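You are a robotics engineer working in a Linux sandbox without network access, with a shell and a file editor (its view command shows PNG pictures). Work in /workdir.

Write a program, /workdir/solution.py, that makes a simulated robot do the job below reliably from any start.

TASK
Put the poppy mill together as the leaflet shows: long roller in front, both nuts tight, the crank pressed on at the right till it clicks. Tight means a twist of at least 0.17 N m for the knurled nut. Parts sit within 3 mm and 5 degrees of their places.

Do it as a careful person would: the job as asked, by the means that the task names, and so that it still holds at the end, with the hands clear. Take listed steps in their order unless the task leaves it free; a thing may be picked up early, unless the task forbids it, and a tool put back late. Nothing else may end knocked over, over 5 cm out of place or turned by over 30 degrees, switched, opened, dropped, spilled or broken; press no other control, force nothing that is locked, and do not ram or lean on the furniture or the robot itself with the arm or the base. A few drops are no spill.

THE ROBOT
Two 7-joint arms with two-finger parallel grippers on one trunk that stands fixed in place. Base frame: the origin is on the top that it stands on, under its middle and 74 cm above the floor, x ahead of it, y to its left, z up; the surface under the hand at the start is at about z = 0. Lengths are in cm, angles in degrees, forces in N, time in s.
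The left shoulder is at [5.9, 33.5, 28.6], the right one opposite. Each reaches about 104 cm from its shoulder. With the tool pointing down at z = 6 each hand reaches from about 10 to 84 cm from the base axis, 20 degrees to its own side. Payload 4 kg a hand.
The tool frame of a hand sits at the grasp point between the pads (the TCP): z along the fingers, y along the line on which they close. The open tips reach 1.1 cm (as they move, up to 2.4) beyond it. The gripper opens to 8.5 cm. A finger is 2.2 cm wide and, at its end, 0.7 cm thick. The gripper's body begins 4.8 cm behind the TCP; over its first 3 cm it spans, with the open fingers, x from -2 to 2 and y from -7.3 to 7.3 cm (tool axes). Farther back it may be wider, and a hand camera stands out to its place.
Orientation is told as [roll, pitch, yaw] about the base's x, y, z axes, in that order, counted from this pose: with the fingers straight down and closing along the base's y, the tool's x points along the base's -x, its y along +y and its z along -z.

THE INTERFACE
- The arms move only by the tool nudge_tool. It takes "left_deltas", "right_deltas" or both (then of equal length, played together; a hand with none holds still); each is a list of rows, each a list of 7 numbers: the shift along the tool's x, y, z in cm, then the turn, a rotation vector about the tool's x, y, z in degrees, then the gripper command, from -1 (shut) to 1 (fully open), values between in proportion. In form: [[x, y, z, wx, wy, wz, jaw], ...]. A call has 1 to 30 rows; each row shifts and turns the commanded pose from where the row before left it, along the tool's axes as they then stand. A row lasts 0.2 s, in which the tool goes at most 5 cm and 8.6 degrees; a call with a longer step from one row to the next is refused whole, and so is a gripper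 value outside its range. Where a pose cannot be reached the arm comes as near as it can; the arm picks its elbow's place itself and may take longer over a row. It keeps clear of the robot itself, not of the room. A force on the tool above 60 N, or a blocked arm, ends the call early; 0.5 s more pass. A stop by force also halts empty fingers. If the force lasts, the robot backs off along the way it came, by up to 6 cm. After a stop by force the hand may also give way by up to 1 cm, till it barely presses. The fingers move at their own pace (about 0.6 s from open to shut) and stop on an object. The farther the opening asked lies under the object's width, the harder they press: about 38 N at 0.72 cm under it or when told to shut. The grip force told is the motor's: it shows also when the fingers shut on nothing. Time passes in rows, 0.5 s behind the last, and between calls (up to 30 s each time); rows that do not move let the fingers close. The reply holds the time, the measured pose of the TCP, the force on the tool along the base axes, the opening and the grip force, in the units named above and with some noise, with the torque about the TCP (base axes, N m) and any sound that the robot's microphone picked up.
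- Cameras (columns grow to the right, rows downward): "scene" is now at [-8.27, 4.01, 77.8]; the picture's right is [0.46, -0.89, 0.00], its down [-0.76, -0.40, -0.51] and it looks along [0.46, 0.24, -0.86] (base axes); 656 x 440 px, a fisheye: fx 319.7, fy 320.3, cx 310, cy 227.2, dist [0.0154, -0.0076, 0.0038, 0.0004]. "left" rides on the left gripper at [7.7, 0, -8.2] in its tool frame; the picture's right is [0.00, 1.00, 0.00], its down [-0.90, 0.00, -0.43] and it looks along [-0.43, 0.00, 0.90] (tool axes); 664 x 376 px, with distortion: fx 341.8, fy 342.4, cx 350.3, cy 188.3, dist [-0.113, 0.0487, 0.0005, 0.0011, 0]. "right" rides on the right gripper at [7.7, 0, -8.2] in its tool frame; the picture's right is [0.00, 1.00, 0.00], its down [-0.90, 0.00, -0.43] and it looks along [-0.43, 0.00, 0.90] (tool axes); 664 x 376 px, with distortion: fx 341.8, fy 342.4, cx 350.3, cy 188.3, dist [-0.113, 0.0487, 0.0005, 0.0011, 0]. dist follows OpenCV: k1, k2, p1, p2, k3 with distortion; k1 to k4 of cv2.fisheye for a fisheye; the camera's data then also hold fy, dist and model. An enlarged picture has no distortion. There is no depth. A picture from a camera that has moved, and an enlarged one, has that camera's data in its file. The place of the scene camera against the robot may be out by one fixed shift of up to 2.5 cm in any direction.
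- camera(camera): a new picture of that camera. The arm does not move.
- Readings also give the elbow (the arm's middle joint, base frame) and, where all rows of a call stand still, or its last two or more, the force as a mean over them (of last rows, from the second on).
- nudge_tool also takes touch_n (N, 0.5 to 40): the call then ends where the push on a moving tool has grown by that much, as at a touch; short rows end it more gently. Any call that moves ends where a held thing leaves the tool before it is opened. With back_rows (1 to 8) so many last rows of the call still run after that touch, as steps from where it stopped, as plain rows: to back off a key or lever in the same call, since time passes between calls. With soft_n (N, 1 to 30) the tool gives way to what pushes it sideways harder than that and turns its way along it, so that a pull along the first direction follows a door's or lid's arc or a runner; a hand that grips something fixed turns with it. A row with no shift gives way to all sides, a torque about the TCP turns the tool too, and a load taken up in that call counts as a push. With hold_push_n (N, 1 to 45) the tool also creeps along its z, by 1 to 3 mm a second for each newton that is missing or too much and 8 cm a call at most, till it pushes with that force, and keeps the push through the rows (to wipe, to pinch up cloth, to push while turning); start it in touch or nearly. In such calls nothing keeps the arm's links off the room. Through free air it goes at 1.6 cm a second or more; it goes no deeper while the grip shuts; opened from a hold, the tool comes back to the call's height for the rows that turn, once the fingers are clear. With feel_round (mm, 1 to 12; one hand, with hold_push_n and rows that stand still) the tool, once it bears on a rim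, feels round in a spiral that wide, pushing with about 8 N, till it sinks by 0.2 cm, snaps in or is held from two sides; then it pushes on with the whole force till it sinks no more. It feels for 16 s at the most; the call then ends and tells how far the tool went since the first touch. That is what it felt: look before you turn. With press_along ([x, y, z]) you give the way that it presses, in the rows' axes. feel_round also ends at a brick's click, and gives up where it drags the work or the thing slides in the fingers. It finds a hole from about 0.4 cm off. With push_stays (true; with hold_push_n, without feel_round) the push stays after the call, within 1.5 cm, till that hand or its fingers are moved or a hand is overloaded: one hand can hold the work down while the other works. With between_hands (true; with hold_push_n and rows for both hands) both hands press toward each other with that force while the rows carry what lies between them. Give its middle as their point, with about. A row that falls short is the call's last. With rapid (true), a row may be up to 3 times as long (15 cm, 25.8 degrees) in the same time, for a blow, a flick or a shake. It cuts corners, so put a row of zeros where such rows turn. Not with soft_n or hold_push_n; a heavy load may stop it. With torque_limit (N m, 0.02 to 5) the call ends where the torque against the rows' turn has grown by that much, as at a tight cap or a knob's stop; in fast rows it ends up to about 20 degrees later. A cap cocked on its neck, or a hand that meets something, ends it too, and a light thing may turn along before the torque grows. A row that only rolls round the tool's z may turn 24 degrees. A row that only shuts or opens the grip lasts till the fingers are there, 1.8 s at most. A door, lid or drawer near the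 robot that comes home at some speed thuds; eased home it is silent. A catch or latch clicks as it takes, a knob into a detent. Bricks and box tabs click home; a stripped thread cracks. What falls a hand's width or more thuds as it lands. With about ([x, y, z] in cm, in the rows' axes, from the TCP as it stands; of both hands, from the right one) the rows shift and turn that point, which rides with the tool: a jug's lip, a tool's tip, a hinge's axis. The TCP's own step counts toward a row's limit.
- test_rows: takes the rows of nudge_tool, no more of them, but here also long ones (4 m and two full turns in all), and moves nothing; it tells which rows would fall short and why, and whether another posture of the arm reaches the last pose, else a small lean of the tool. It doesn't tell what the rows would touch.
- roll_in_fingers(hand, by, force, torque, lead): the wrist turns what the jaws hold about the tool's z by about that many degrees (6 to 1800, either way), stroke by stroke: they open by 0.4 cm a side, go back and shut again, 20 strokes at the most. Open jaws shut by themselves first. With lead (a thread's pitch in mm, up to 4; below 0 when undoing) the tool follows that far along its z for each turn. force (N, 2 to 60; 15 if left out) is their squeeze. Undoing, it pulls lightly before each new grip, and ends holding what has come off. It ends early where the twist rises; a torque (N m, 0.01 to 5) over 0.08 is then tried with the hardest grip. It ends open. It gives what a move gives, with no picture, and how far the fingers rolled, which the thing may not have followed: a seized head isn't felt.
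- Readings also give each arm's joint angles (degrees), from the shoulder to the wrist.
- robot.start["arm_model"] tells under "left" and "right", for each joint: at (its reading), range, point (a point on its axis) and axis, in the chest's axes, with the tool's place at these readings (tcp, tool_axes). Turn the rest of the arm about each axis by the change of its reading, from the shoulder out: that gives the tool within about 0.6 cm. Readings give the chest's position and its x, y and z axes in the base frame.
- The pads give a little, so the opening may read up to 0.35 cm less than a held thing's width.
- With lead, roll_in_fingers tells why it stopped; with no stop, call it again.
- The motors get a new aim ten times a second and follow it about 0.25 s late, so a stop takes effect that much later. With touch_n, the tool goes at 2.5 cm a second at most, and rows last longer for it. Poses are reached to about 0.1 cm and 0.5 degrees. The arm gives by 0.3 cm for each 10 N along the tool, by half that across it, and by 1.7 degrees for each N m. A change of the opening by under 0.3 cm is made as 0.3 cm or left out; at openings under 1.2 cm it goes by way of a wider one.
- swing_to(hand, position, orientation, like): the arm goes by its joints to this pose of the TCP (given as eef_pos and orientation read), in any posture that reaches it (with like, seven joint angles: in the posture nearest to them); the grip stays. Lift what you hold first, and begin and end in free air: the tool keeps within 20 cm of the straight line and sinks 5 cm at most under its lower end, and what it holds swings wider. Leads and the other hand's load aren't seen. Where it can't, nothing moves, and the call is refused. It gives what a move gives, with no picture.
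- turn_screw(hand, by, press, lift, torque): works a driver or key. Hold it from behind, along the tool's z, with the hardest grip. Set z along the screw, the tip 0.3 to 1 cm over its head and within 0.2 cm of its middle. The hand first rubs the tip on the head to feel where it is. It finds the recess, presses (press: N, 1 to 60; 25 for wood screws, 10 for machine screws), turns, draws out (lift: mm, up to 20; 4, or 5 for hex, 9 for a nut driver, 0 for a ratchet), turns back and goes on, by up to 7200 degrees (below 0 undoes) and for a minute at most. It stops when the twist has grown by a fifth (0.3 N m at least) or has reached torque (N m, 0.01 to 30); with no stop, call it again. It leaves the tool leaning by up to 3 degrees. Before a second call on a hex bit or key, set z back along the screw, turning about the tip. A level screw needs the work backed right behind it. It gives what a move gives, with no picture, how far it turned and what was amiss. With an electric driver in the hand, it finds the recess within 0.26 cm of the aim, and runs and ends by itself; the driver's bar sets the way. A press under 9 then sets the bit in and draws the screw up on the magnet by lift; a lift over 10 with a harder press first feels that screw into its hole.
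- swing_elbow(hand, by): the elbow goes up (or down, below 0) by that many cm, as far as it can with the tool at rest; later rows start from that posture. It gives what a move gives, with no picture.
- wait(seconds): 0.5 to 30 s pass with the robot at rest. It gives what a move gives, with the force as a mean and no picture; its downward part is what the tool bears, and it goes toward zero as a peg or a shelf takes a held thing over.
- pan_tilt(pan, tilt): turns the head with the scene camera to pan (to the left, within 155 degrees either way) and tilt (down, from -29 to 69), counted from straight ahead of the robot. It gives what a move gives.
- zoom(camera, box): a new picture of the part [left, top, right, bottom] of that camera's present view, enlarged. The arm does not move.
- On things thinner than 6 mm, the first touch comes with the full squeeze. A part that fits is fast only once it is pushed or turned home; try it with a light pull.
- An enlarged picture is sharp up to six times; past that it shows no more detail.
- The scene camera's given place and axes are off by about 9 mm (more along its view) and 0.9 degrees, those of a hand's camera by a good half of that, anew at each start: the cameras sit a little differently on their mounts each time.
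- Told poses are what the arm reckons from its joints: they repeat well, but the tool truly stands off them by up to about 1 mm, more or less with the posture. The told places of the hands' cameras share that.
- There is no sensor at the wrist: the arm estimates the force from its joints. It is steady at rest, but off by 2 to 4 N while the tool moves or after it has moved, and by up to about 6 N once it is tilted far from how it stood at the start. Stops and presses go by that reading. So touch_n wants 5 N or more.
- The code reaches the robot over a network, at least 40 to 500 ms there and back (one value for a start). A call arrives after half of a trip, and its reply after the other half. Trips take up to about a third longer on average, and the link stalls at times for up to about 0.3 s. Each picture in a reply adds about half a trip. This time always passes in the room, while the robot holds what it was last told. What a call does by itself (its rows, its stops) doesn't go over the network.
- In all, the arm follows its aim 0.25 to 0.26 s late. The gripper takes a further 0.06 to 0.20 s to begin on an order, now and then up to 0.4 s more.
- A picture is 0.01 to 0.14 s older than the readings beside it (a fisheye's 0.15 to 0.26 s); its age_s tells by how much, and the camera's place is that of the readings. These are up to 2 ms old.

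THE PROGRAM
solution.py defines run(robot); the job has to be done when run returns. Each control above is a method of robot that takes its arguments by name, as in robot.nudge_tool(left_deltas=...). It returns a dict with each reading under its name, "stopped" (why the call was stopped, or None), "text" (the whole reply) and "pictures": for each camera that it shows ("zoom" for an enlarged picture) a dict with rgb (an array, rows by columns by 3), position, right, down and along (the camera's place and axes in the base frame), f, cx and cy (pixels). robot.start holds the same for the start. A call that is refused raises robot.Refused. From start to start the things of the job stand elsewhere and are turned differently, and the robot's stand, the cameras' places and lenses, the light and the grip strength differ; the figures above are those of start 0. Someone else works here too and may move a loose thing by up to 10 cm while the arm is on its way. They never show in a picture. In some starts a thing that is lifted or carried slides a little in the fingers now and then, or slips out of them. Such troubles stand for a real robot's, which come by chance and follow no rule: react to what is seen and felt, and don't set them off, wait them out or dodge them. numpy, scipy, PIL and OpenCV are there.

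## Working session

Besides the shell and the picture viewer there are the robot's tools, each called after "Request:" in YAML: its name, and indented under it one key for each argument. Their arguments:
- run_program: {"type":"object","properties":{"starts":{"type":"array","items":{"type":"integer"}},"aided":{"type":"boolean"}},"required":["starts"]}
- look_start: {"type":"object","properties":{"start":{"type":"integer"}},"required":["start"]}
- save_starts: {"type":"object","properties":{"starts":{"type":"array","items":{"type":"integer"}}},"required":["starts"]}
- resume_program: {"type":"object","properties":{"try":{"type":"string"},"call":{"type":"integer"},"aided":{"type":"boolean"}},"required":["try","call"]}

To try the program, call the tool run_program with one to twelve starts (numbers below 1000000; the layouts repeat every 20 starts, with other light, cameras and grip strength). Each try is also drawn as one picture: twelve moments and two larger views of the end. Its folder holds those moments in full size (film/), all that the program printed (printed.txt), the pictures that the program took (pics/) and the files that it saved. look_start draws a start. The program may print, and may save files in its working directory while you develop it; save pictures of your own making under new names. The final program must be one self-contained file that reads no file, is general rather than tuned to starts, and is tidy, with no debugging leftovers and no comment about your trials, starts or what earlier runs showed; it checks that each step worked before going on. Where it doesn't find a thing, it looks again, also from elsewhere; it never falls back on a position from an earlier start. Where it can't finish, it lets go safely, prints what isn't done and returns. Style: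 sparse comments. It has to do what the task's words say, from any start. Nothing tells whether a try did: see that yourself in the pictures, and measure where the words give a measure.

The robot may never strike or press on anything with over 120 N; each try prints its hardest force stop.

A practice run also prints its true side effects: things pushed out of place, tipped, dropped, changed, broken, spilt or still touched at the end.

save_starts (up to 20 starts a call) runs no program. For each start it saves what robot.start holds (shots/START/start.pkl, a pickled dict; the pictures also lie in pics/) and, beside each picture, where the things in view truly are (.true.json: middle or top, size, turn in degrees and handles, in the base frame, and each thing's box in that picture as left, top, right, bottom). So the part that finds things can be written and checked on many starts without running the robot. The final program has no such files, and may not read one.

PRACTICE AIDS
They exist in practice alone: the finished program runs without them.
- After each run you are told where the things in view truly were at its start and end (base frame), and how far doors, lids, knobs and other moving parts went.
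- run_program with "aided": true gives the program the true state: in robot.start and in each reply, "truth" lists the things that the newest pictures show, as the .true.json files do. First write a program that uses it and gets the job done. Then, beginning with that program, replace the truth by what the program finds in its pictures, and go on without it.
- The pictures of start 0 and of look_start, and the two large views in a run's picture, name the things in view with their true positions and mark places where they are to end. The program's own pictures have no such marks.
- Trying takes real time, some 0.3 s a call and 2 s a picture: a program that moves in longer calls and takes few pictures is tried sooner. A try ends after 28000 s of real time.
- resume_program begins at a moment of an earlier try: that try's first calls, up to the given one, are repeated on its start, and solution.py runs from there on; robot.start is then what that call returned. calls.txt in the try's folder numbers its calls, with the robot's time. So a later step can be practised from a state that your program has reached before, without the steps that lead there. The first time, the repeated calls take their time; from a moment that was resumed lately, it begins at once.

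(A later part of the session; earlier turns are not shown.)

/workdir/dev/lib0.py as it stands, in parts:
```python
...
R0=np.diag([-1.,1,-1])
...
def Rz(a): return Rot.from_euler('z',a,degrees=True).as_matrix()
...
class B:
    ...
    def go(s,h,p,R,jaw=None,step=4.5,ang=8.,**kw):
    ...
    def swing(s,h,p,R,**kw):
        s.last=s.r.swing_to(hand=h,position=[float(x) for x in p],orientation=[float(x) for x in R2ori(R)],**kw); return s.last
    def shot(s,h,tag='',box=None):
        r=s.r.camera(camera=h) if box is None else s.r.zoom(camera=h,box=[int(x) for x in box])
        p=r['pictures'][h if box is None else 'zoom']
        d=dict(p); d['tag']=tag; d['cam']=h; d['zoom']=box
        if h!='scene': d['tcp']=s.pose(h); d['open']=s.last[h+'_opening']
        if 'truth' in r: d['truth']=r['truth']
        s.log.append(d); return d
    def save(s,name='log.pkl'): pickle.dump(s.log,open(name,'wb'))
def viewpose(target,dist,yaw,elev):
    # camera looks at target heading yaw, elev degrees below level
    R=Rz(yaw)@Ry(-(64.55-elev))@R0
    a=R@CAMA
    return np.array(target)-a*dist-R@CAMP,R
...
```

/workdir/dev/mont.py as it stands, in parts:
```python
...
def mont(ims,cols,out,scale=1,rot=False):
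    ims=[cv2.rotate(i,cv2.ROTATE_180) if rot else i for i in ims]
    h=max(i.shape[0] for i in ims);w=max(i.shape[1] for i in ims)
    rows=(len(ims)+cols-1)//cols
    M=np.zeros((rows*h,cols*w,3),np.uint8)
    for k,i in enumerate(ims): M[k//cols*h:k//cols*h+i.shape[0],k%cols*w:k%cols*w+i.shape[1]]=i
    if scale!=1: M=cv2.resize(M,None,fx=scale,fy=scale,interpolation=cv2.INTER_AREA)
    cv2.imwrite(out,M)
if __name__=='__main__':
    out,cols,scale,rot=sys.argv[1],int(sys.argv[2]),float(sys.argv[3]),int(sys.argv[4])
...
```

View /tmp/m2.png

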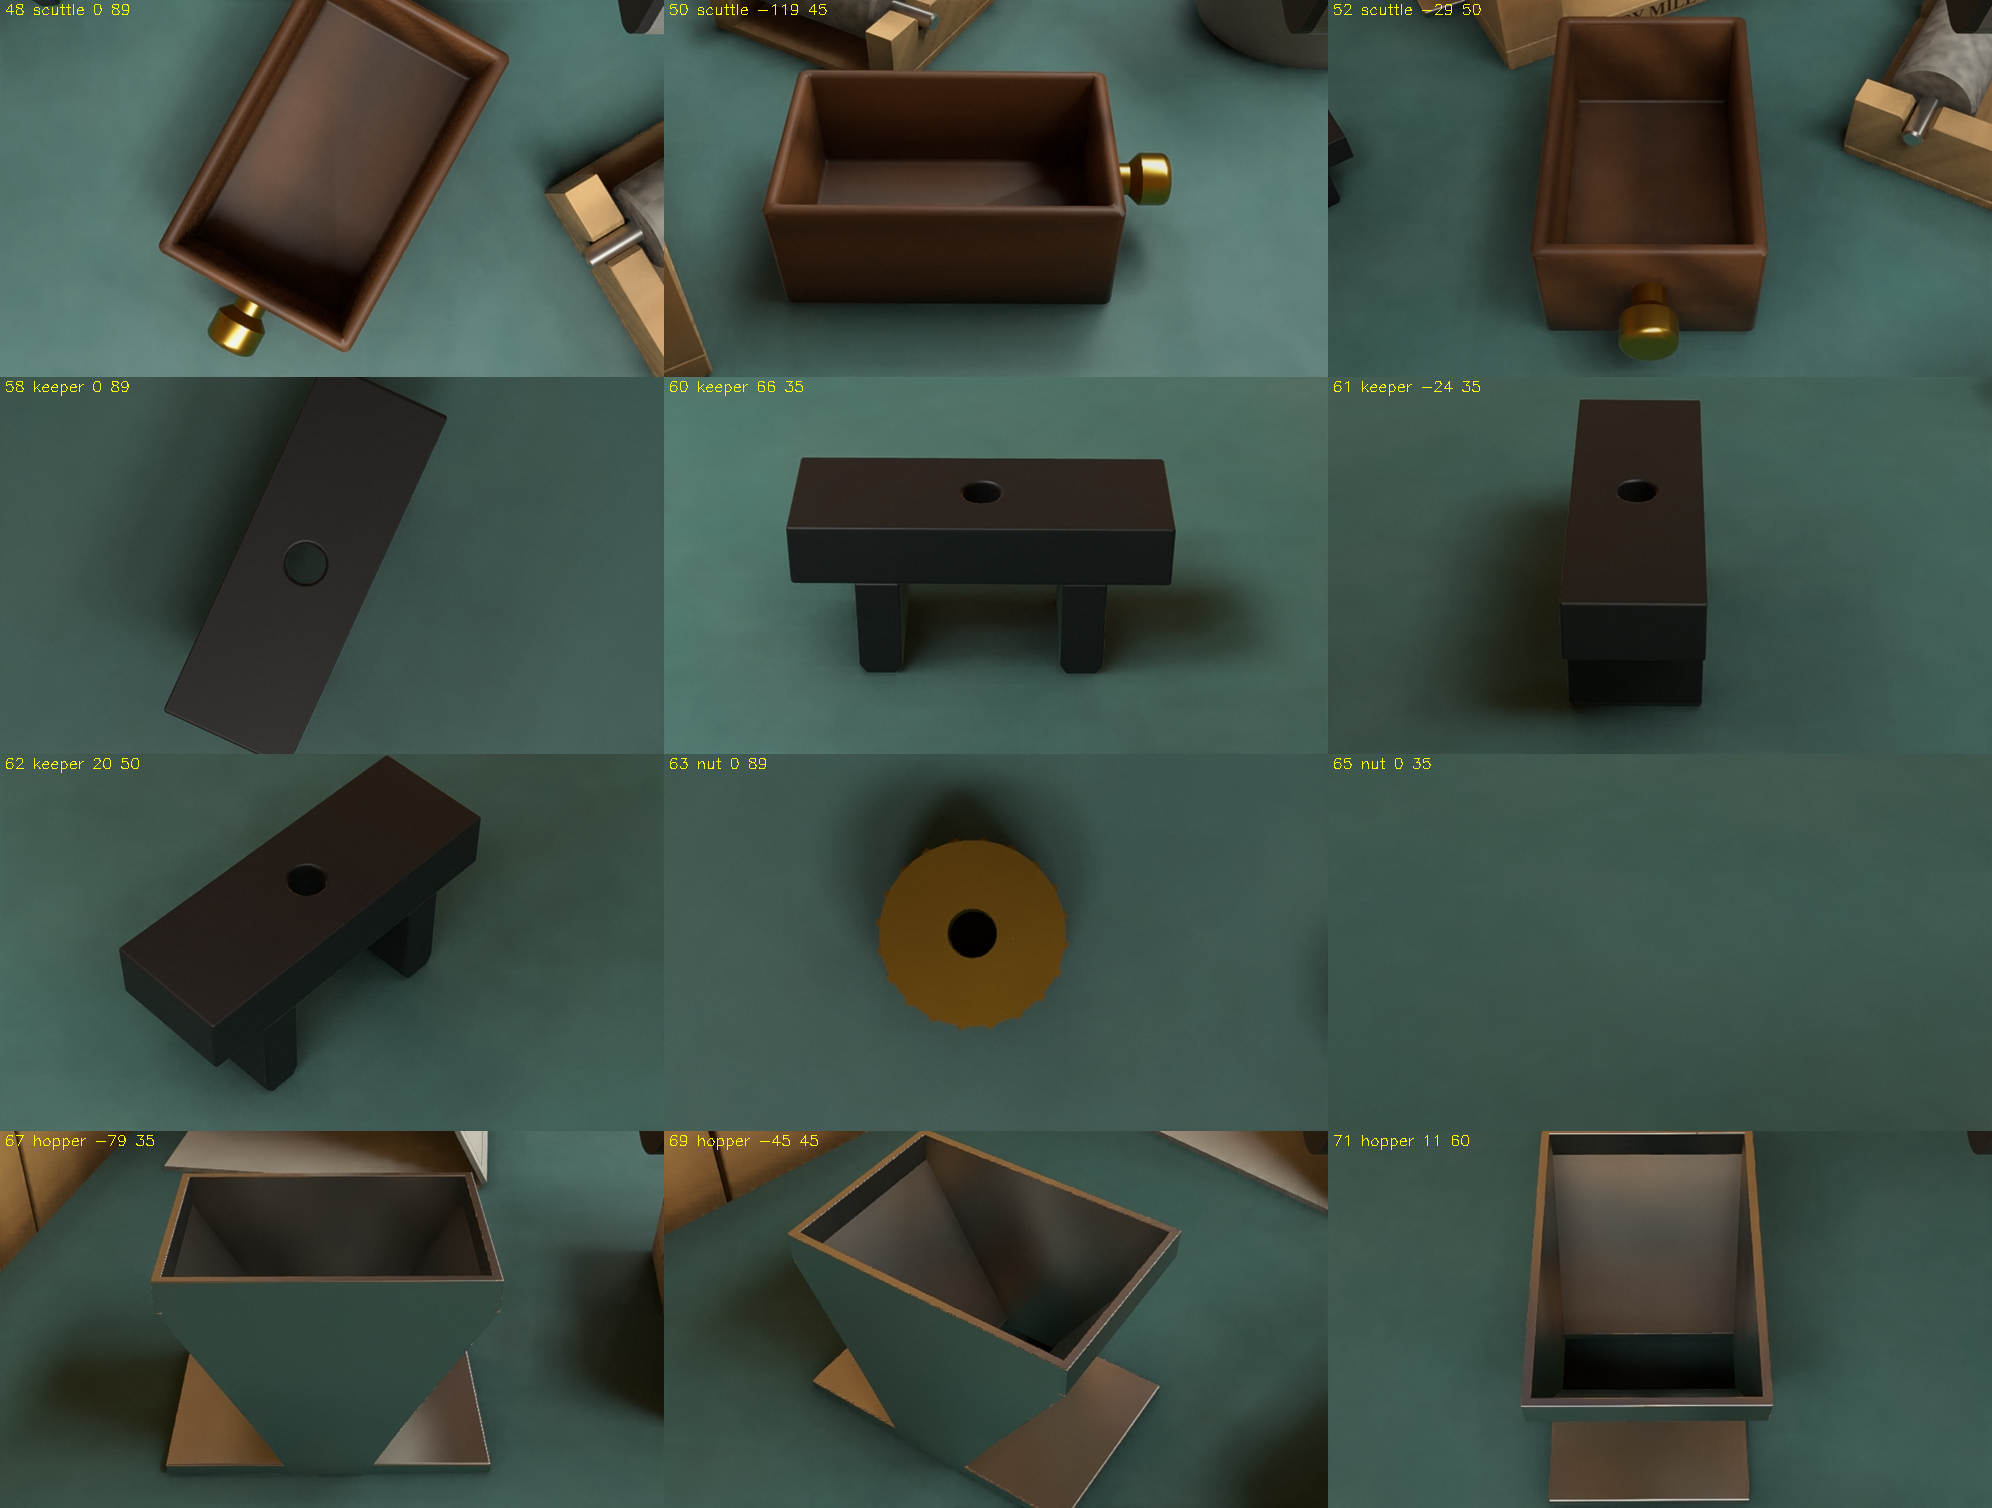

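View /tmp/m.png

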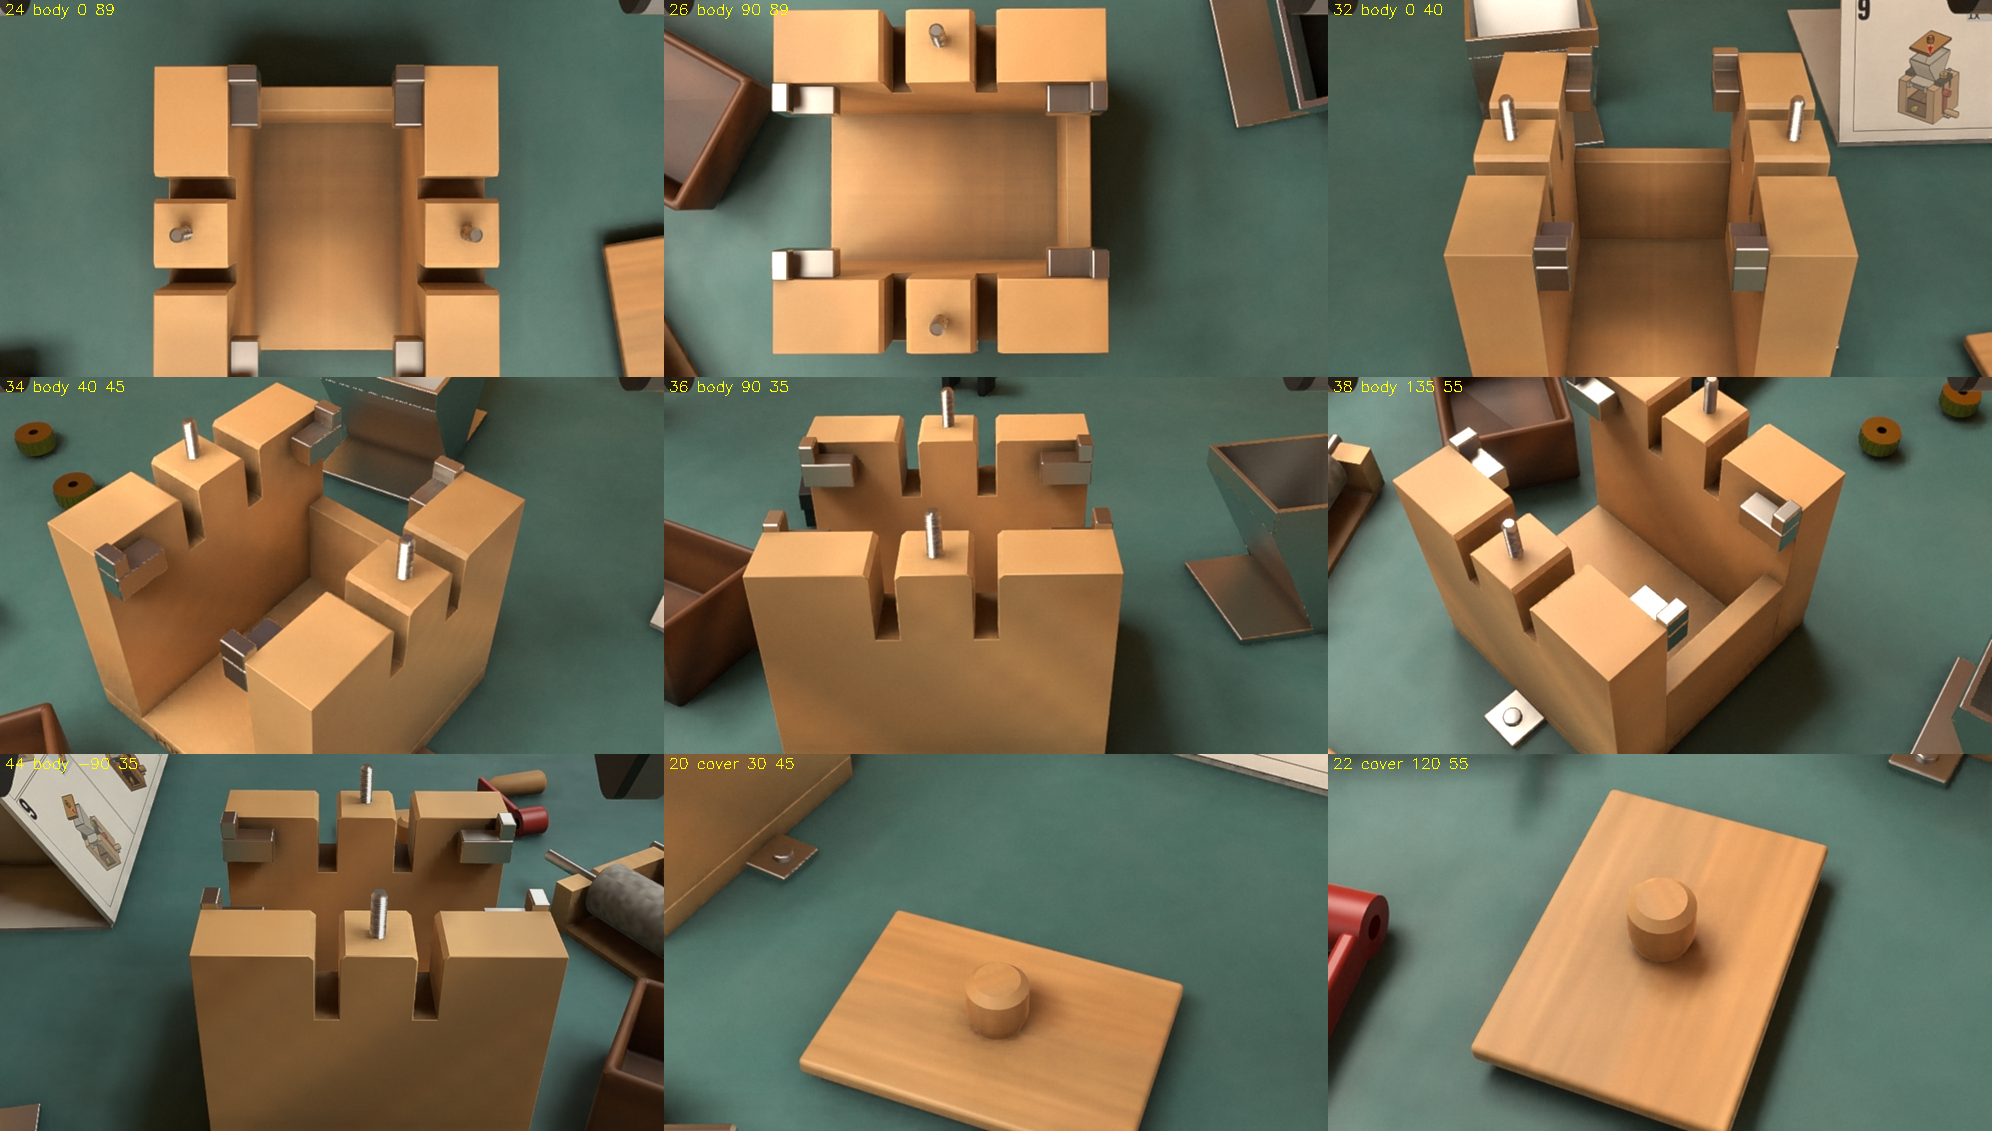

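```bash
cd /workdir && mkdir -p src && cat > src/a_geom.py <<'E'
"""Puts the poppy mill together. Lengths are in cm, angles in degrees, poses are 4 x 4 matrices."""
import itertools

import cv2
import numpy as np
from scipy.spatial import cKDTree
from scipy.spatial.transform import Rotation


# ---------------------------------------------------------------- poses

def pose(shift=(0, 0, 0), turn=(0, 0, 0)):
    T = np.eye(4)
    T[:3, :3] = cv2.Rodrigues(np.radians(np.asarray(turn, float)))[0]
    T[:3, 3] = shift
    return T


def at(x=0.0, y=0.0, z=0.0):
    return pose((x, y, z))


def rot_x(angle):
    return pose(turn=(angle, 0, 0))


def rot_y(angle):
    return pose(turn=(0, angle, 0))


def rot_z(angle):
    return pose(turn=(0, 0, angle))


def inv(T):
    out = np.eye(4)
    out[:3, :3] = T[:3, :3].T
    out[:3, 3] = -T[:3, :3].T @ T[:3, 3]
    return out


def apply(T, points):
    return np.asarray(points, float) @ T[:3, :3].T + T[:3, 3]


def shifted(T, by):
    out = T.copy()
    out[:3, 3] += by
    return out


def turn_of(T):
    return Rotation.from_matrix(T[:3, :3]).as_rotvec(degrees=True)


def apart(A, B):
    return np.linalg.norm(A[:3, 3] - B[:3, 3]), np.linalg.norm(turn_of(inv(A) @ B))


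def unit(v):
    return v / np.maximum(np.linalg.norm(v, axis=-1, keepdims=True), 1e-9)


# ---------------------------------------------------------------- meshes

def rect(x0, x1, y0, y1, z):
    return [(x0, y0, z), (x1, y0, z), (x1, y1, z), (x0, y1, z)]


def loft(rings, colour, place=np.eye(4)):
    return apply(place, np.array(rings, float)), colour


def box(xs, ys, zs, colour):
    return loft([rect(*sorted(xs), *sorted(ys), z) for z in sorted(zs)], colour)


def trunk(profile, colour):
    return loft([rect(-x, x, -y, y, z) for x, y, z in profile], colour)


def lathe(profile, colour, place=np.eye(4), n=24):
    a = np.arange(n) * 2 * np.pi / n
    grow = 2 / (1 + np.cos(np.pi / n))
    return loft([np.c_[grow * r * np.cos(a), grow * r * np.sin(a), np.full(n, z)] for r, z in profile], colour, place)


def prism(outline, ys, colour):
    """An outline in x and z, counterclockwise, drawn out along y."""
    return loft([[(x, y, z) for x, z in outline] for y in sorted(ys, reverse=True)], colour)


class Shape:
    def __init__(self, solids):
        verts, faces, colours, base = [], [], [], 0
        for rings, colour in solids:
            k, n = rings.shape[:2]
            ids = base + np.arange(k * n).reshape(k, n)
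            new = [ids[0, ::-1], ids[-1]]
            new += [np.array([ids[i, j], ids[i, (j + 1) % n], ids[i + 1, (j + 1) % n], ids[i + 1, j]])
                    for i in range(k - 1) for j in range(n)]
            verts.append(rings.reshape(-1, 3))
            faces += new
            colours += [colour] * len(new)
            base += k * n
        self.verts = V = np.vstack(verts)
        self.colours = np.array(colours)
        self.tris = np.array([(f[0], f[i], f[i + 1]) for f in faces for i in range(1, len(f) - 1)])
        self.owner = np.repeat(np.arange(len(faces)), [len(f) - 2 for f in faces])
        span = np.cross(V[self.tris[:, 1]] - V[self.tris[:, 0]], V[self.tris[:, 2]] - V[self.tris[:, 0]])
        total = np.zeros((len(faces), 3))
        np.add.at(total, self.owner, span)
        self.normals = unit(total)
        self.offsets = np.sum(self.normals * V[[f[0] for f in faces]], 1)
        self.areas = np.sum(span * self.normals[self.owner], 1) / 2
        sides = {(f[i - 1], f[i]): k for k, f in enumerate(faces) for i in range(len(f))}
        self.edges = np.array([(a, b, k, sides[b, a]) for (a, b), k in sides.items() if a < b])
        self.sharp = np.sum(self.normals[self.edges[:, 2]] * self.normals[self.edges[:, 3]], 1) < 0.8
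        self.middle = (V.min(0) + V.max(0)) / 2
        self.radius = np.linalg.norm(V - self.middle, axis=1).max()
        self.skins = {}

    def outline(self, eye, step):
        """Evenly spread spots on the edges that face the eye: vertex, vertex, share."""
        front = self.normals @ eye > self.offsets
        a, b, left, right = self.edges.T
        seen = (front[left] != front[right]) | (self.sharp & front[left])
        a, b = a[seen], b[seen]
        length = np.linalg.norm(self.verts[b] - self.verts[a], axis=1)
        ends = np.cumsum(length)
        spots = np.arange(step / 2, ends[-1], step)
        k = np.searchsorted(ends, spots)
        return a[k], b[k], 1 - (ends[k] - spots) / length[k]

    def hides(self, eye, points, slack=0.06):
        out = np.zeros(len(points), bool)
        rays = points - eye
        reach = np.linalg.norm(rays, axis=1)
        near = np.linalg.norm(np.cross(rays, self.middle - eye), axis=1) < self.radius * reach
        front = (self.normals @ eye > self.offsets)[self.owner]
        if not near.any() or not front.any():
            return out
        rays = (rays[near] * (1 - slack / reach[near])[:, None]).astype(np.float32)
        a, b, c = (self.verts[self.tris[front, i]] - eye for i in range(3))
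        sign = np.sign(self.areas[front])
        face = self.owner[front]
        hit = rays @ self.normals[face].T.astype(np.float32) < self.offsets[face] - self.normals[face] @ eye
        for p, q in ((a, b), (b, c), (c, a)):
            hit &= rays @ (np.cross(p, q) * sign[:, None]).T.astype(np.float32) < 0
        out[near] = hit @ sign > 0.5
        return out

    def skin(self, step):
        """Points spread over the surface, and the face of each."""
        if step not in self.skins:
            ends = np.cumsum(np.abs(self.areas))
            k = np.searchsorted(ends, np.arange(step ** 2 / 2, ends[-1], step ** 2))
            k = k[self.areas[k] > 0]
            w = np.arange(len(k))[:, None] * [0.7548777, 0.5698403] % 1
            w = np.where(w.sum(1, keepdims=True) > 1, 1 - w, w)
            a, b, c = (self.verts[self.tris[k, i]] for i in range(3))
            self.skins[step] = a + (b - a) * w[:, :1] + (c - a) * w[:, 1:], self.owner[k]
        return self.skins[step]
E
cat > dev/dims.py <<'E'
import sys,pickle,json
exec(open('/workdir/src/a_geom.py').read())
from types import SimpleNamespace as NS
ALONG_Y=rot_x(-90); ALONG_X=rot_y(90)
def body(d):
    s=[box((-d.L,d.L),(-d.W,d.W),(0,d.F),'wood'),box((d.bx,d.L),(-d.I,d.I),(d.F,d.bh),'wood')]
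    o=[(-d.L,d.F),(d.L,d.F),(d.L,d.H)]
    for c in (d.sx,-d.sx):
        o+=[(c+d.sw+d.ch,d.H),(c+d.sw,d.H-d.cv),(c+d.sw,d.sz),(c-d.sw,d.sz),(c-d.sw,d.H-d.cv),(c-d.sw-d.ch,d.H)]
    o+=[(-d.L,d.H)]
    for y in (1,-1):
        s.append(prism(o,(y*d.I,y*d.W),'wood'))
        s.append(lathe([(d.sr,d.H),(d.sr,d.st-.1),(d.sr-.1,d.st)],'steel',at(0,y*d.sy),16))
        s.append(box((-d.tx,d.tx),(y*d.W,y*d.ty),(0,d.tz),'steel'))
        for x in (1,-1):
            s.append(box((x*d.k0,x*d.L),(y*d.ky,y*d.I),(d.kz0,d.kz1),'steel'))
            s.append(box((x*d.k1,x*d.L),(y*d.ky,y*d.I),(d.kz1,d.kz2),'steel'))
    return s
def scuttle(d):
    return [trunk([(d.L,d.W,0),(d.L,d.W,d.H),(d.l,d.w,d.H),(d.l,d.w,d.F)],'walnut'),
      lathe([(d.r0,0),(d.r0,d.z1),(d.r1,d.z2),(d.r1,d.z3),(d.r2,d.z4)],'brass',at(-d.L,0,d.kz)@rot_y(-90))]
def keeper(d):
    s=[box((-d.L,d.L),(-d.W,d.W),(d.z0,d.H),'black'),lathe([(d.r,d.H-.001),(d.r,d.H+.001)],'black')]
    for c in (d.c,-d.c):
        s.append(prism([(c-d.t+.12,0),(c+d.t-.12,0),(c+d.t,.16),(c+d.t,d.z0),(c-d.t,d.z0),(c-d.t,.16)],(-d.w,d.w),'black'))
    return s
def nut(d):
    return [lathe([(d.r0,0),(d.r0,d.z0),(d.R,d.z0),(d.R,d.H),(d.r,d.H),(d.r,.1)],'brass')]
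def hopper(d):
    return [trunk([(d.L,d.W,0),(d.L,d.W,d.F)],'steel'),trunk([(d.b,d.bw,d.F),(d.l,d.w,d.z1),(d.l,d.w,d.H),(d.li,d.wi,d.H),(d.li,d.wi,d.z2),(d.bi,d.bwi,d.F)],'steel')]
def cover(d):
    return [trunk([(d.L,d.W,d.z0),(d.L,d.W,d.z1)],'wood'),lathe([(d.r0,d.z1),(d.R,d.z2),(d.R,d.z3),(d.r1,d.H)],'wood')]
def crank(d):
    return [lathe([(d.rb,1.5),(d.rb,0),(d.R,0),(d.R,d.H-.15),(d.R-.15,d.H)],'red'),box((d.a0,d.L),(-d.w,d.w),(d.z0,d.z1),'red'),
      lathe([(d.r0,d.z1),(d.r,d.h1),(d.r,d.h2),(d.r1,d.h3)],'wood',at(d.c))]
def roller(d):
    return [lathe([(d.R-d.c,-d.L),(d.R,-d.L+d.c),(d.R,d.L-d.c),(d.R-d.c,d.L)],'stone',ALONG_Y,32),
      lathe([(d.r,d.L),(d.r,d.e1-.1),(d.r-.1,d.e1)],'steel',ALONG_Y,16),lathe([(d.r-.1,-d.e2),(d.r,.1-d.e2),(d.r,-d.L)],'steel',ALONG_Y,16)]
def rest(d):
    o=[(-d.L,d.F),(d.L,d.F),(d.L,d.H)]
    for c in (d.sx,-d.sx):
        o+=[(c+d.sw+d.ch,d.H),(c+d.sw,d.H-d.ch),(c+d.sw,d.sz),(c-d.sw,d.sz),(c-d.sw,d.H-d.ch),(c-d.sw-d.ch,d.H)]
    o+=[(-d.L,d.H)]
    return [box((-d.L,d.L),(-d.W,d.W),(0,d.F),'wood')]+[prism(o,(y*d.I,y*d.W),'wood') for y in (1,-1)]
D=dict(
 body=(body,dict(L=7,W=7.2,I=4.2,F=.8,H=11.4,bx=6,bh=5.5,sx=1.9,sw=.5,ch=.2,cv=.2,sz=8.2,sr=.3,st=13.7,sy=5.7,tx=1.2,ty=9.6,tz=.3,k0=4.6,k1=6.3,ky=3,kz0=9.8,kz1=10.8,kz2=11.8)),
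 scuttle=(scuttle,dict(L=6,W=3.85,H=5,l=5.55,w=3.4,F=.4,r0=.5,r1=.95,r2=.7,z1=.7,z2=1.1,z3=2.0,z4=2.2,kz=2.8)),
 keeper=(keeper,dict(L=3.4,W=1.2,z0=2.05,H=3.25,r=.37,c=1.9,t=.42,w=1.15)),
 nut=(nut,dict(r0=.7,z0=.4,R=1.2,H=1.6,r=.3)),
 hopper=(hopper,dict(L=6,W=3.9,F=.3,b=1.7,bw=3.9,l=5.6,w=3.9,z1=7.3,H=8.5,li=5.3,wi=3.6,z2=7.3,bi=1.4,bwi=3.6)),
 cover=(cover,dict(L=5.8,W=4.1,z0=.6,z1=1.2,r0=.9,R=1.1,z2=2.2,z3=3.2,r1=.8,H=3.5)),
 crank=(crank,dict(rb=.45,R=1.1,H=2.2,a0=.9,L=7.7,w=.7,z0=0.0,z1=.6,r0=.55,r=1,r1=.75,h1=1.5,h2=5.5,h3=5.8,c=7)),
 long=(roller,dict(R=1.8,c=.15,L=3.9,r=.4,e1=6.2,e2=9)),
 short=(roller,dict(R=1.8,c=.15,L=3.9,r=.4,e1=6.2,e2=6.2)),
 rest=(rest,dict(L=6.2,W=5.6,I=4.2,F=.4,H=3.2,sx=3.6,sw=.5,ch=.2,sz=2.4)),
)
def flat(x,y,z,yaw): return at(x,y,z)@rot_z(yaw)
O=[('body',flat(41.4,0.2,0,0)),('scuttle',flat(21.8,5.5,0,-29)@at(1.1)),('keeper',flat(39.7,40.9,0,156)),('keeper',flat(30,18.5,0,96)),('nut',flat(41.7,20.8,0,0)),('nut',flat(43.4,27.5,0,0)),
 ('hopper',flat(60.6,8.2,0,11)),('cover',flat(35.5,-21.4,0,-81)),('crank',flat(24.9,-29.5,1.1,-75)@rot_x(89)@at(-3.3,0,-2.9)),
 ('long',flat(22.6,-11,2.8,31)@at(0,1.4)),('short',flat(15.8,-13.5,2.8,31)),('rest',flat(18.9,-11.6,0,31))]
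class V:
    def __init__(s,d):
        s.d=d; s.cam=d['cam']; im=d['rgb']; s.K=(d['f'],d.get('fy',d['f']),d['cx'],d['cy'])
        if 'dist' in d:
            K=np.array([[s.K[0],0,s.K[2]],[0,s.K[1],s.K[3]],[0,0,1]]); im=cv2.undistort(im,K,np.array(d['dist'],float))
        s.rgb=im; s.log=np.log(im.astype(np.float32)+12); s.T=np.eye(4)
        U,_,Vt=np.linalg.svd(np.array([d['right'],d['down'],d['along']]).T); s.T[:3,:3]=U@Vt; s.T[:3,3]=d['position']; s.bl={}
    def px(s,q): return np.c_[q[:,0]/q[:,2]*s.K[0]+s.K[2],q[:,1]/q[:,2]*s.K[1]+s.K[3]]
    def blur(s,g):
        if g not in s.bl: s.bl={g:cv2.GaussianBlur(s.log,(0,0),g)}
        return s.bl[g]
def samples(v,C,sh,T,others,step):
    eye=apply(inv(T),C[:3,3]); a,b,t=sh.outline(eye,step)
    P=sh.verts[a]*(1-t[:,None])+sh.verts[b]*t[:,None]
    q=apply(inv(C)@T,P); uv=v.px(q); h,w=v.rgb.shape[:2]
    ok=(q[:,2]>2)&(uv[:,0]>4)&(uv[:,0]<w-5)&(uv[:,1]>4)&(uv[:,1]<h-5)
    a,b,t,P=a[ok],b[ok],t[ok],P[ok]
    ok=np.ones(len(a),bool)
    for s2,T2 in others: ok&=~s2.hides(apply(inv(T2),C[:3,3]),apply(inv(T2)@T,P))
    return a[ok],b[ok],t[ok],P[ok]
def peaks(v,uv,nrm,sig):
    st=max(.5,sig/4); K=int(np.ceil(3*sig/st))+2; off=np.arange(-K,K+1)*st
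    im=v.blur(round(max(.7,sig/5),1)); tan=nrm[:,::-1]*[1,-1]
    prof=0
    for k in (-2,0,2):
        g=(uv+tan*k)[:,None]+off[None,:,None]*nrm[:,None]
        prof=prof+cv2.remap(im,g[...,0].astype(np.float32),g[...,1].astype(np.float32),cv2.INTER_LINEAR,borderMode=cv2.BORDER_REPLICATE)/3
    g=np.linalg.norm(prof[:,2:]-prof[:,:-2],axis=2)/(2*st)*max(1,sig/5)
    l,c,r=g[:,:-2],g[:,1:-1],g[:,2:]
    pk=(c>l)&(c>=r); pos=off[2:-2]+st*np.where(pk,.5*(l-r)/np.minimum(l-2*c+r,-1e-9),0)
    return pos,pk*c**2/(c**2+.05**2)*np.sqrt(c)
def draw(v,C,objs):
    im=np.ascontiguousarray(v.rgb[:,:,::-1]).copy()
    for sh,T in objs:
        P=samples(v,C,sh,T,objs,.1)[3]
        for u in v.px(apply(inv(C)@T,P)): im[int(round(u[1])),int(round(u[0]))]=(255,255,0)
    return np.ascontiguousarray(im[::-1,::-1])
def bundle(views,O,D,cam,slack,stages,fixed=(),table=True,slack_sig=(.05,.05)):
    for sigcm,freedims in stages:
        idx={};n=0;prior=[]
        def add(k,cur,sig):
            nonlocal n
            idx[k]=np.arange(n,n+len(cur)); n+=len(cur); prior.extend(zip(cur,sig))
        for c in cam: add(c,cam[c],[.5]*3+[.5]*3)
        for i in slack: add(('s',i),slack[i],[slack_sig[0]]*3+[slack_sig[1]]*3)
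        for i,(nm,T) in enumerate(O):
            if nm in('crank','long','short'): add(i,[0]*6,[1,1,.3,1,1,2])
            else: add(i,[0]*6,[1,1,1e-4,1e-4,1e-4,2])
        add('z',[0],[.3])
        keys={}
        for nm in D:
            keys[nm]=[k for k in D[nm][1] if (nm,k) not in fixed] if freedims else []
            add(nm,[0]*len(keys[nm]),[.1]*len(keys[nm]))
        sh={nm:Shape(f(NS(**d))) for nm,(f,d) in D.items()}
        dV={nm:[(np.vstack([r.reshape(-1,3) for r,_ in f(NS(**{**d,k:d[k]+.01}))])-sh[nm].verts)/.01 for k in keys[nm]] for nm,(f,d) in D.items()}
        H=np.diag([1/s**2 for _,s in prior]); g=np.array([-c/s**2 for c,s in prior]); objs=[(sh[nm],T) for nm,T in O]; rs=[]
        for v in views:
            C=v.T@pose(cam[v.cam][:3],cam[v.cam][3:])@pose(slack[v.key][:3],slack[v.key][3:])
            for i,(nm,T) in enumerate(O):
                M=inv(C)@T; z=apply(M,sh[nm].middle)[2]
                if z<5 or z>45: continue
                a,b,t,P=samples(v,C,sh[nm],T,objs,max(.1,5*z/v.K[0]))
                if len(a)<10: continue
                q=apply(M,P); uv=v.px(q); tan=unit(v.px(apply(M,P+.01*unit(sh[nm].verts[b]-sh[nm].verts[a])))-uv); nrm=tan[:,::-1]*[1,-1]
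                sig=max(1.2,sigcm*v.K[0]/z); pos,w=peaks(v,uv,nrm,sig)
                w=w*np.exp(-.5*(pos/sig)**2); W=w.sum(1); r=(w*pos).sum(1)/(W+1e-9); wt=W/(W+.1)
                G=np.c_[nrm[:,0]*v.K[0]/q[:,2],nrm[:,1]*v.K[1]/q[:,2],-(nrm[:,0]*q[:,0]*v.K[0]+nrm[:,1]*q[:,1]*v.K[1])/q[:,2]**2]
                Jc=np.c_[-G,-np.cross(q,G)*np.pi/180]; Gw=G@C[:3,:3].T; Go=G@M[:3,:3]
                Jo=np.c_[Gw,np.cross(P@T[:3,:3].T,Gw)*np.pi/180]
                Jd=np.array([np.sum(Go*(x[a]*(1-t[:,None])+x[b]*t[:,None]),1) for x in dV[nm]]).T.reshape(len(a),-1)
                J=np.c_[Jc,Jc,Jo,Gw[:,2],Jd]; ii=np.r_[idx[v.cam],idx['s',v.key],idx[i],idx['z'],idx[nm]].astype(int)
                wt=wt/(3*sig)**2
                H[np.ix_(ii,ii)]+=J.T@(J*wt[:,None]); g[ii]+=J.T@(wt*r); rs.append(r[W>.1]*z/v.K[0])
        x=np.linalg.solve(H,g)*1.3
        for c in cam: cam[c]+=x[idx[c]]
        for i in slack: slack[i]+=x[idx['s',i]]
        for i,(nm,T) in enumerate(O):
            e=x[idx[i]]; T2=pose(turn=e[3:])@T; T2[:3,3]=T[:3,3]+e[:3]+[0,0,x[idx['z']][0]]; O[i]=(nm,T2)
        for nm in D:
            for k,e in zip(keys[nm],x[idx[nm]]): D[nm][1][k]+=e
        print(sigcm,'rms',np.concatenate(rs).std().round(4),flush=True)
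def report(O,D,cam):
    for c in cam: print(c,cam[c].round(2))
    for nm,T in O: print(nm,T[:3,3].round(2),Rotation.from_matrix(T[:3,:3]).as_euler('xyz',degrees=True).round(1))
    for nm in D: print(nm,' '.join(f'{k}={v:.2f}' for k,v in D[nm][1].items()))
def load(f):
    L=pickle.load(open(f,'rb')); vs=[V(d) for d in L]
    for v in vs: v.key=tuple(np.round(v.T[:3,3],0))
    return vs
def show(vs,ids,O,D,cam,slack,cols=3):
    from mont import mont
    sh={nm:Shape(f(NS(**d))) for nm,(f,d) in D.items()}; objs=[(sh[nm],T) for nm,T in O]
    mont([draw(vs[i],vs[i].T@pose(cam[vs[i].cam][:3],cam[vs[i].cam][3:])@pose(slack[vs[i].key][:3],slack[vs[i].key][3:]),objs) for i in ids],cols,'/tmp/m.png')
if __name__=='__main__':
    vs=load('/workdir/runs/006_start0/log.pkl')
    cam={'left':np.zeros(6),'right':np.zeros(6)}; slack={v.key:np.zeros(6) for v in vs}
    use=[v for i,v in enumerate(vs) if i not in (3,65) and (v.d['zoom'] is not None)]
    bundle(use,O,D,cam,slack,[(.5,0)]*4+[(.3,0)]*3+[(.2,1)]*4+[(.1,1)]*4+[(.05,1)]*4+[(.03,1)]*3)
    report(O,D,cam); pickle.dump((O,{k:v[1] for k,v in D.items()},cam,slack),open('/workdir/dev/fit1.pkl','wb'))
    show(vs,[5,8,10,34,36,50,62,69,20],O,D,cam,slack)
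E
cd dev && time python3 dims.py
```

```text
0.5 rms 0.2794
0.5 rms 0.2503
0.5 rms 0.2457
0.5 rms 0.2432
0.3 rms 0.1542
0.3 rms 0.1593
0.3 rms 0.1476
0.2 rms 0.1054
0.2 rms 0.0709
0.2 rms 0.0587
0.2 rms 0.0541
0.1 rms 0.0393
0.1 rms 0.0351
0.1 rms 0.0336
0.1 rms 0.0331
0.05 rms 0.0277
0.05 rms 0.0256
0.05 rms 0.0249
0.05 rms 0.0245
0.03 rms 0.0237
0.03 rms 0.0235
0.03 rms 0.0234
left [-0.33  0.24  0.05  0.38 -0.11 -0.13]
right [-0.09 -0.32  0.22 -0.29  0.1   0.14]
body [3.977e+01 1.000e-02 3.000e-02] [-0.   0.   0.1]
scuttle [22.71  4.91  0.03] [ -0.    0.  -29.2]
keeper [3.963e+01 4.084e+01 3.000e-02] [ -0.   -0.  155.5]
keeper [29.96 18.45  0.03] [ 0.  -0.  96.3]
nut [4.162e+01 2.074e+01 3.000e-02] [0.  0.  0.1]
nut [4.338e+01 2.749e+01 3.000e-02] [0.  0.  0.1]
hopper [6.058e+01 8.210e+00 3.000e-02] [ 0.  -0.  11.3]
cover [ 3.553e+01 -2.144e+01  3.000e-02] [ -0.    0.  -80.6]
crank [ 26.85 -25.53   1.08] [ 89.2   1.2 -74.6]
long [21.94 -9.78  2.7 ] [-0.1 -0.9 31.7]
short [ 15.74 -13.5    2.77] [-0.   0.9 31.2]
rest [ 18.89 -11.62   0.03] [-0.   0.  31.1]
body L=6.78 W=7.00 I=4.00 F=1.13 H=12.10 bx=5.61 bh=6.52 sx=1.86 sw=0.46 ch=-0.04 cv=0.08 sz=9.14 sr=0.28 st=14.04 sy=5.70 tx=1.14 ty=9.15 tz=0.30 k0=4.46 k1=6.16 ky=2.84 kz0=10.36 kz1=11.51 kz2=12.41
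scuttle L=5.93 W=3.76 H=4.88 l=5.52 w=3.41 F=0.40 r0=0.56 r1=0.95 r2=0.79 z1=0.76 z2=1.14 z3=2.13 z4=2.21 kz=2.76
keeper L=3.37 W=1.19 z0=2.03 H=3.20 r=0.35 c=1.86 t=0.39 w=1.19
nut r0=0.66 z0=0.38 R=1.26 H=1.49 r=0.33
hopper L=5.93 W=3.87 F=0.33 b=1.56 bw=3.88 l=5.60 w=3.88 z1=7.22 H=8.38 li=5.59 wi=3.58 z2=7.71 bi=1.28 bwi=3.56
cover L=5.80 W=4.11 z0=0.79 z1=1.22 r0=0.82 R=1.10 z2=2.00 z3=3.13 r1=0.80 H=3.46
crank rb=0.42 R=1.08 H=2.20 a0=0.91 L=7.54 w=0.74 z0=0.02 z1=0.43 r0=0.53 r=0.99 r1=0.62 h1=1.53 h2=5.62 h3=5.80 c=6.69
long R=1.75 c=0.01 L=3.88 r=0.27 e1=6.26 e2=8.99
short R=1.79 c=0.14 L=3.90 r=0.37 e1=6.17 e2=6.21
rest L=6.18 W=5.60 I=4.20 F=0.42 H=3.12 sx=3.63 sw=0.31 ch=0.07 sz=2.52
real	0m17.662s
user	0m24.883s
sys	0m0.718s
```

View /tmp/m.png

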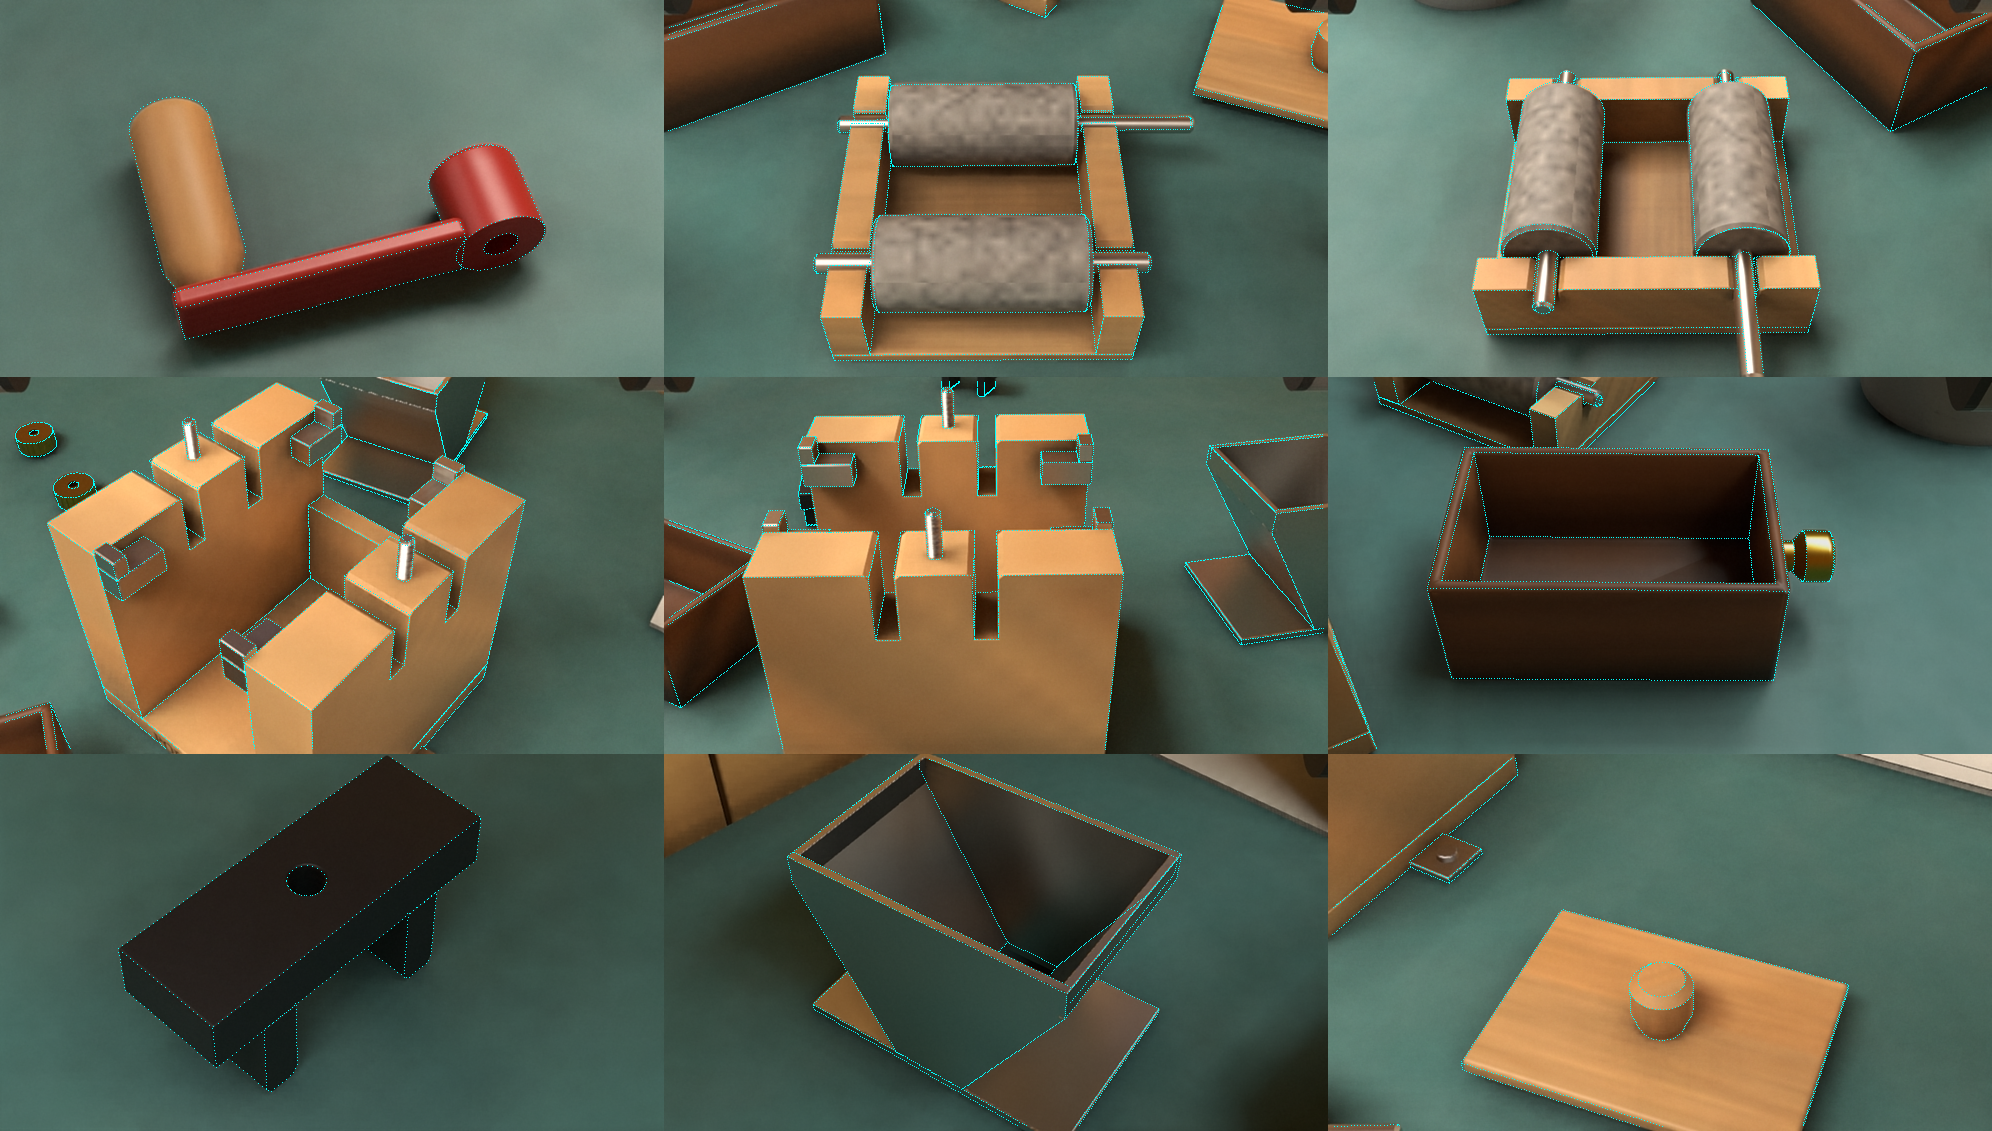

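```bash
cd /workdir && cat > dev/e4.py <<'E'
def brief(r,h):
    return f"t={r['clock']} pos={r[h+'_eef_pos']} ori={r[h+'_orientation']} F={r[h+'_ft_force']} M={r[h+'_moment']} op={r[h+'_opening']} gf={r[h+'_finger_force']} stop={r['stopped']}"
def run(robot):
    b=B(robot)
    b.go('left',[35,35,35],R0)
    b.go('right',[45,-8,22],R0)
    h='right'
    for k,dx in enumerate((0.02,0.02,0.02,0.05,0.05,-0.1,0,0)):
        t=time.time(); b.last=r=robot.nudge_tool(right_deltas=[[dx,0,0,0,0,0,1]]); print(dx,brief(r,h),round(time.time()-t,2))
    # fingers against the bare table
    b.go('right',[48,-16,24],R0)
    b.go('left',[50,38,14],R0)
    for jaw in (1,0.5,0,-0.45,-1):
        b.jaw['left']=jaw
        b.last=r=robot.nudge_tool(left_deltas=[[0,0,0,0,0,0,jaw]]); print(jaw,brief(r,'left'))
        b.shot('left',f'fing {jaw}')
        b.shot('left',f'fing {jaw}',[110,200,590,376])
    b.go('left',[45,22,30],R0,jaw=1)
    # the right camera looks at the left hand
    p,R=viewpose([45,22,36],42,90,25)
    b.go('right',[45,-16,38],R0)
    b.swing('right',p,R)
    for yaw in (0,45,90):
        for jaw in (1,-0.45):
            b.go('left',[45,22,30],Rz(-yaw)@R0,jaw=jaw)
            b.last=robot.nudge_tool(left_deltas=[[0,0,0,0,0,0,jaw]])
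            d=b.shot('right',f'grip {yaw} {jaw}',[200,60,500,330]); d['other']=b.pose('left'); d['oopen']=b.last['left_opening']
    d=b.shot('right','grip full'); d['other']=b.pose('left'); d['oopen']=b.last['left_opening']
    print(b.last['text'])
    t=time.time(); r=robot.test_rows(left_deltas=[[0,0,0,0,0,90,1],[-40,0,0,0,0,0,1]]); print(r['text'],r.keys(),time.time()-t)
    b.save()
E
cat dev/lib0.py dev/e4.py > solution.py
```

```text
(no output)
```

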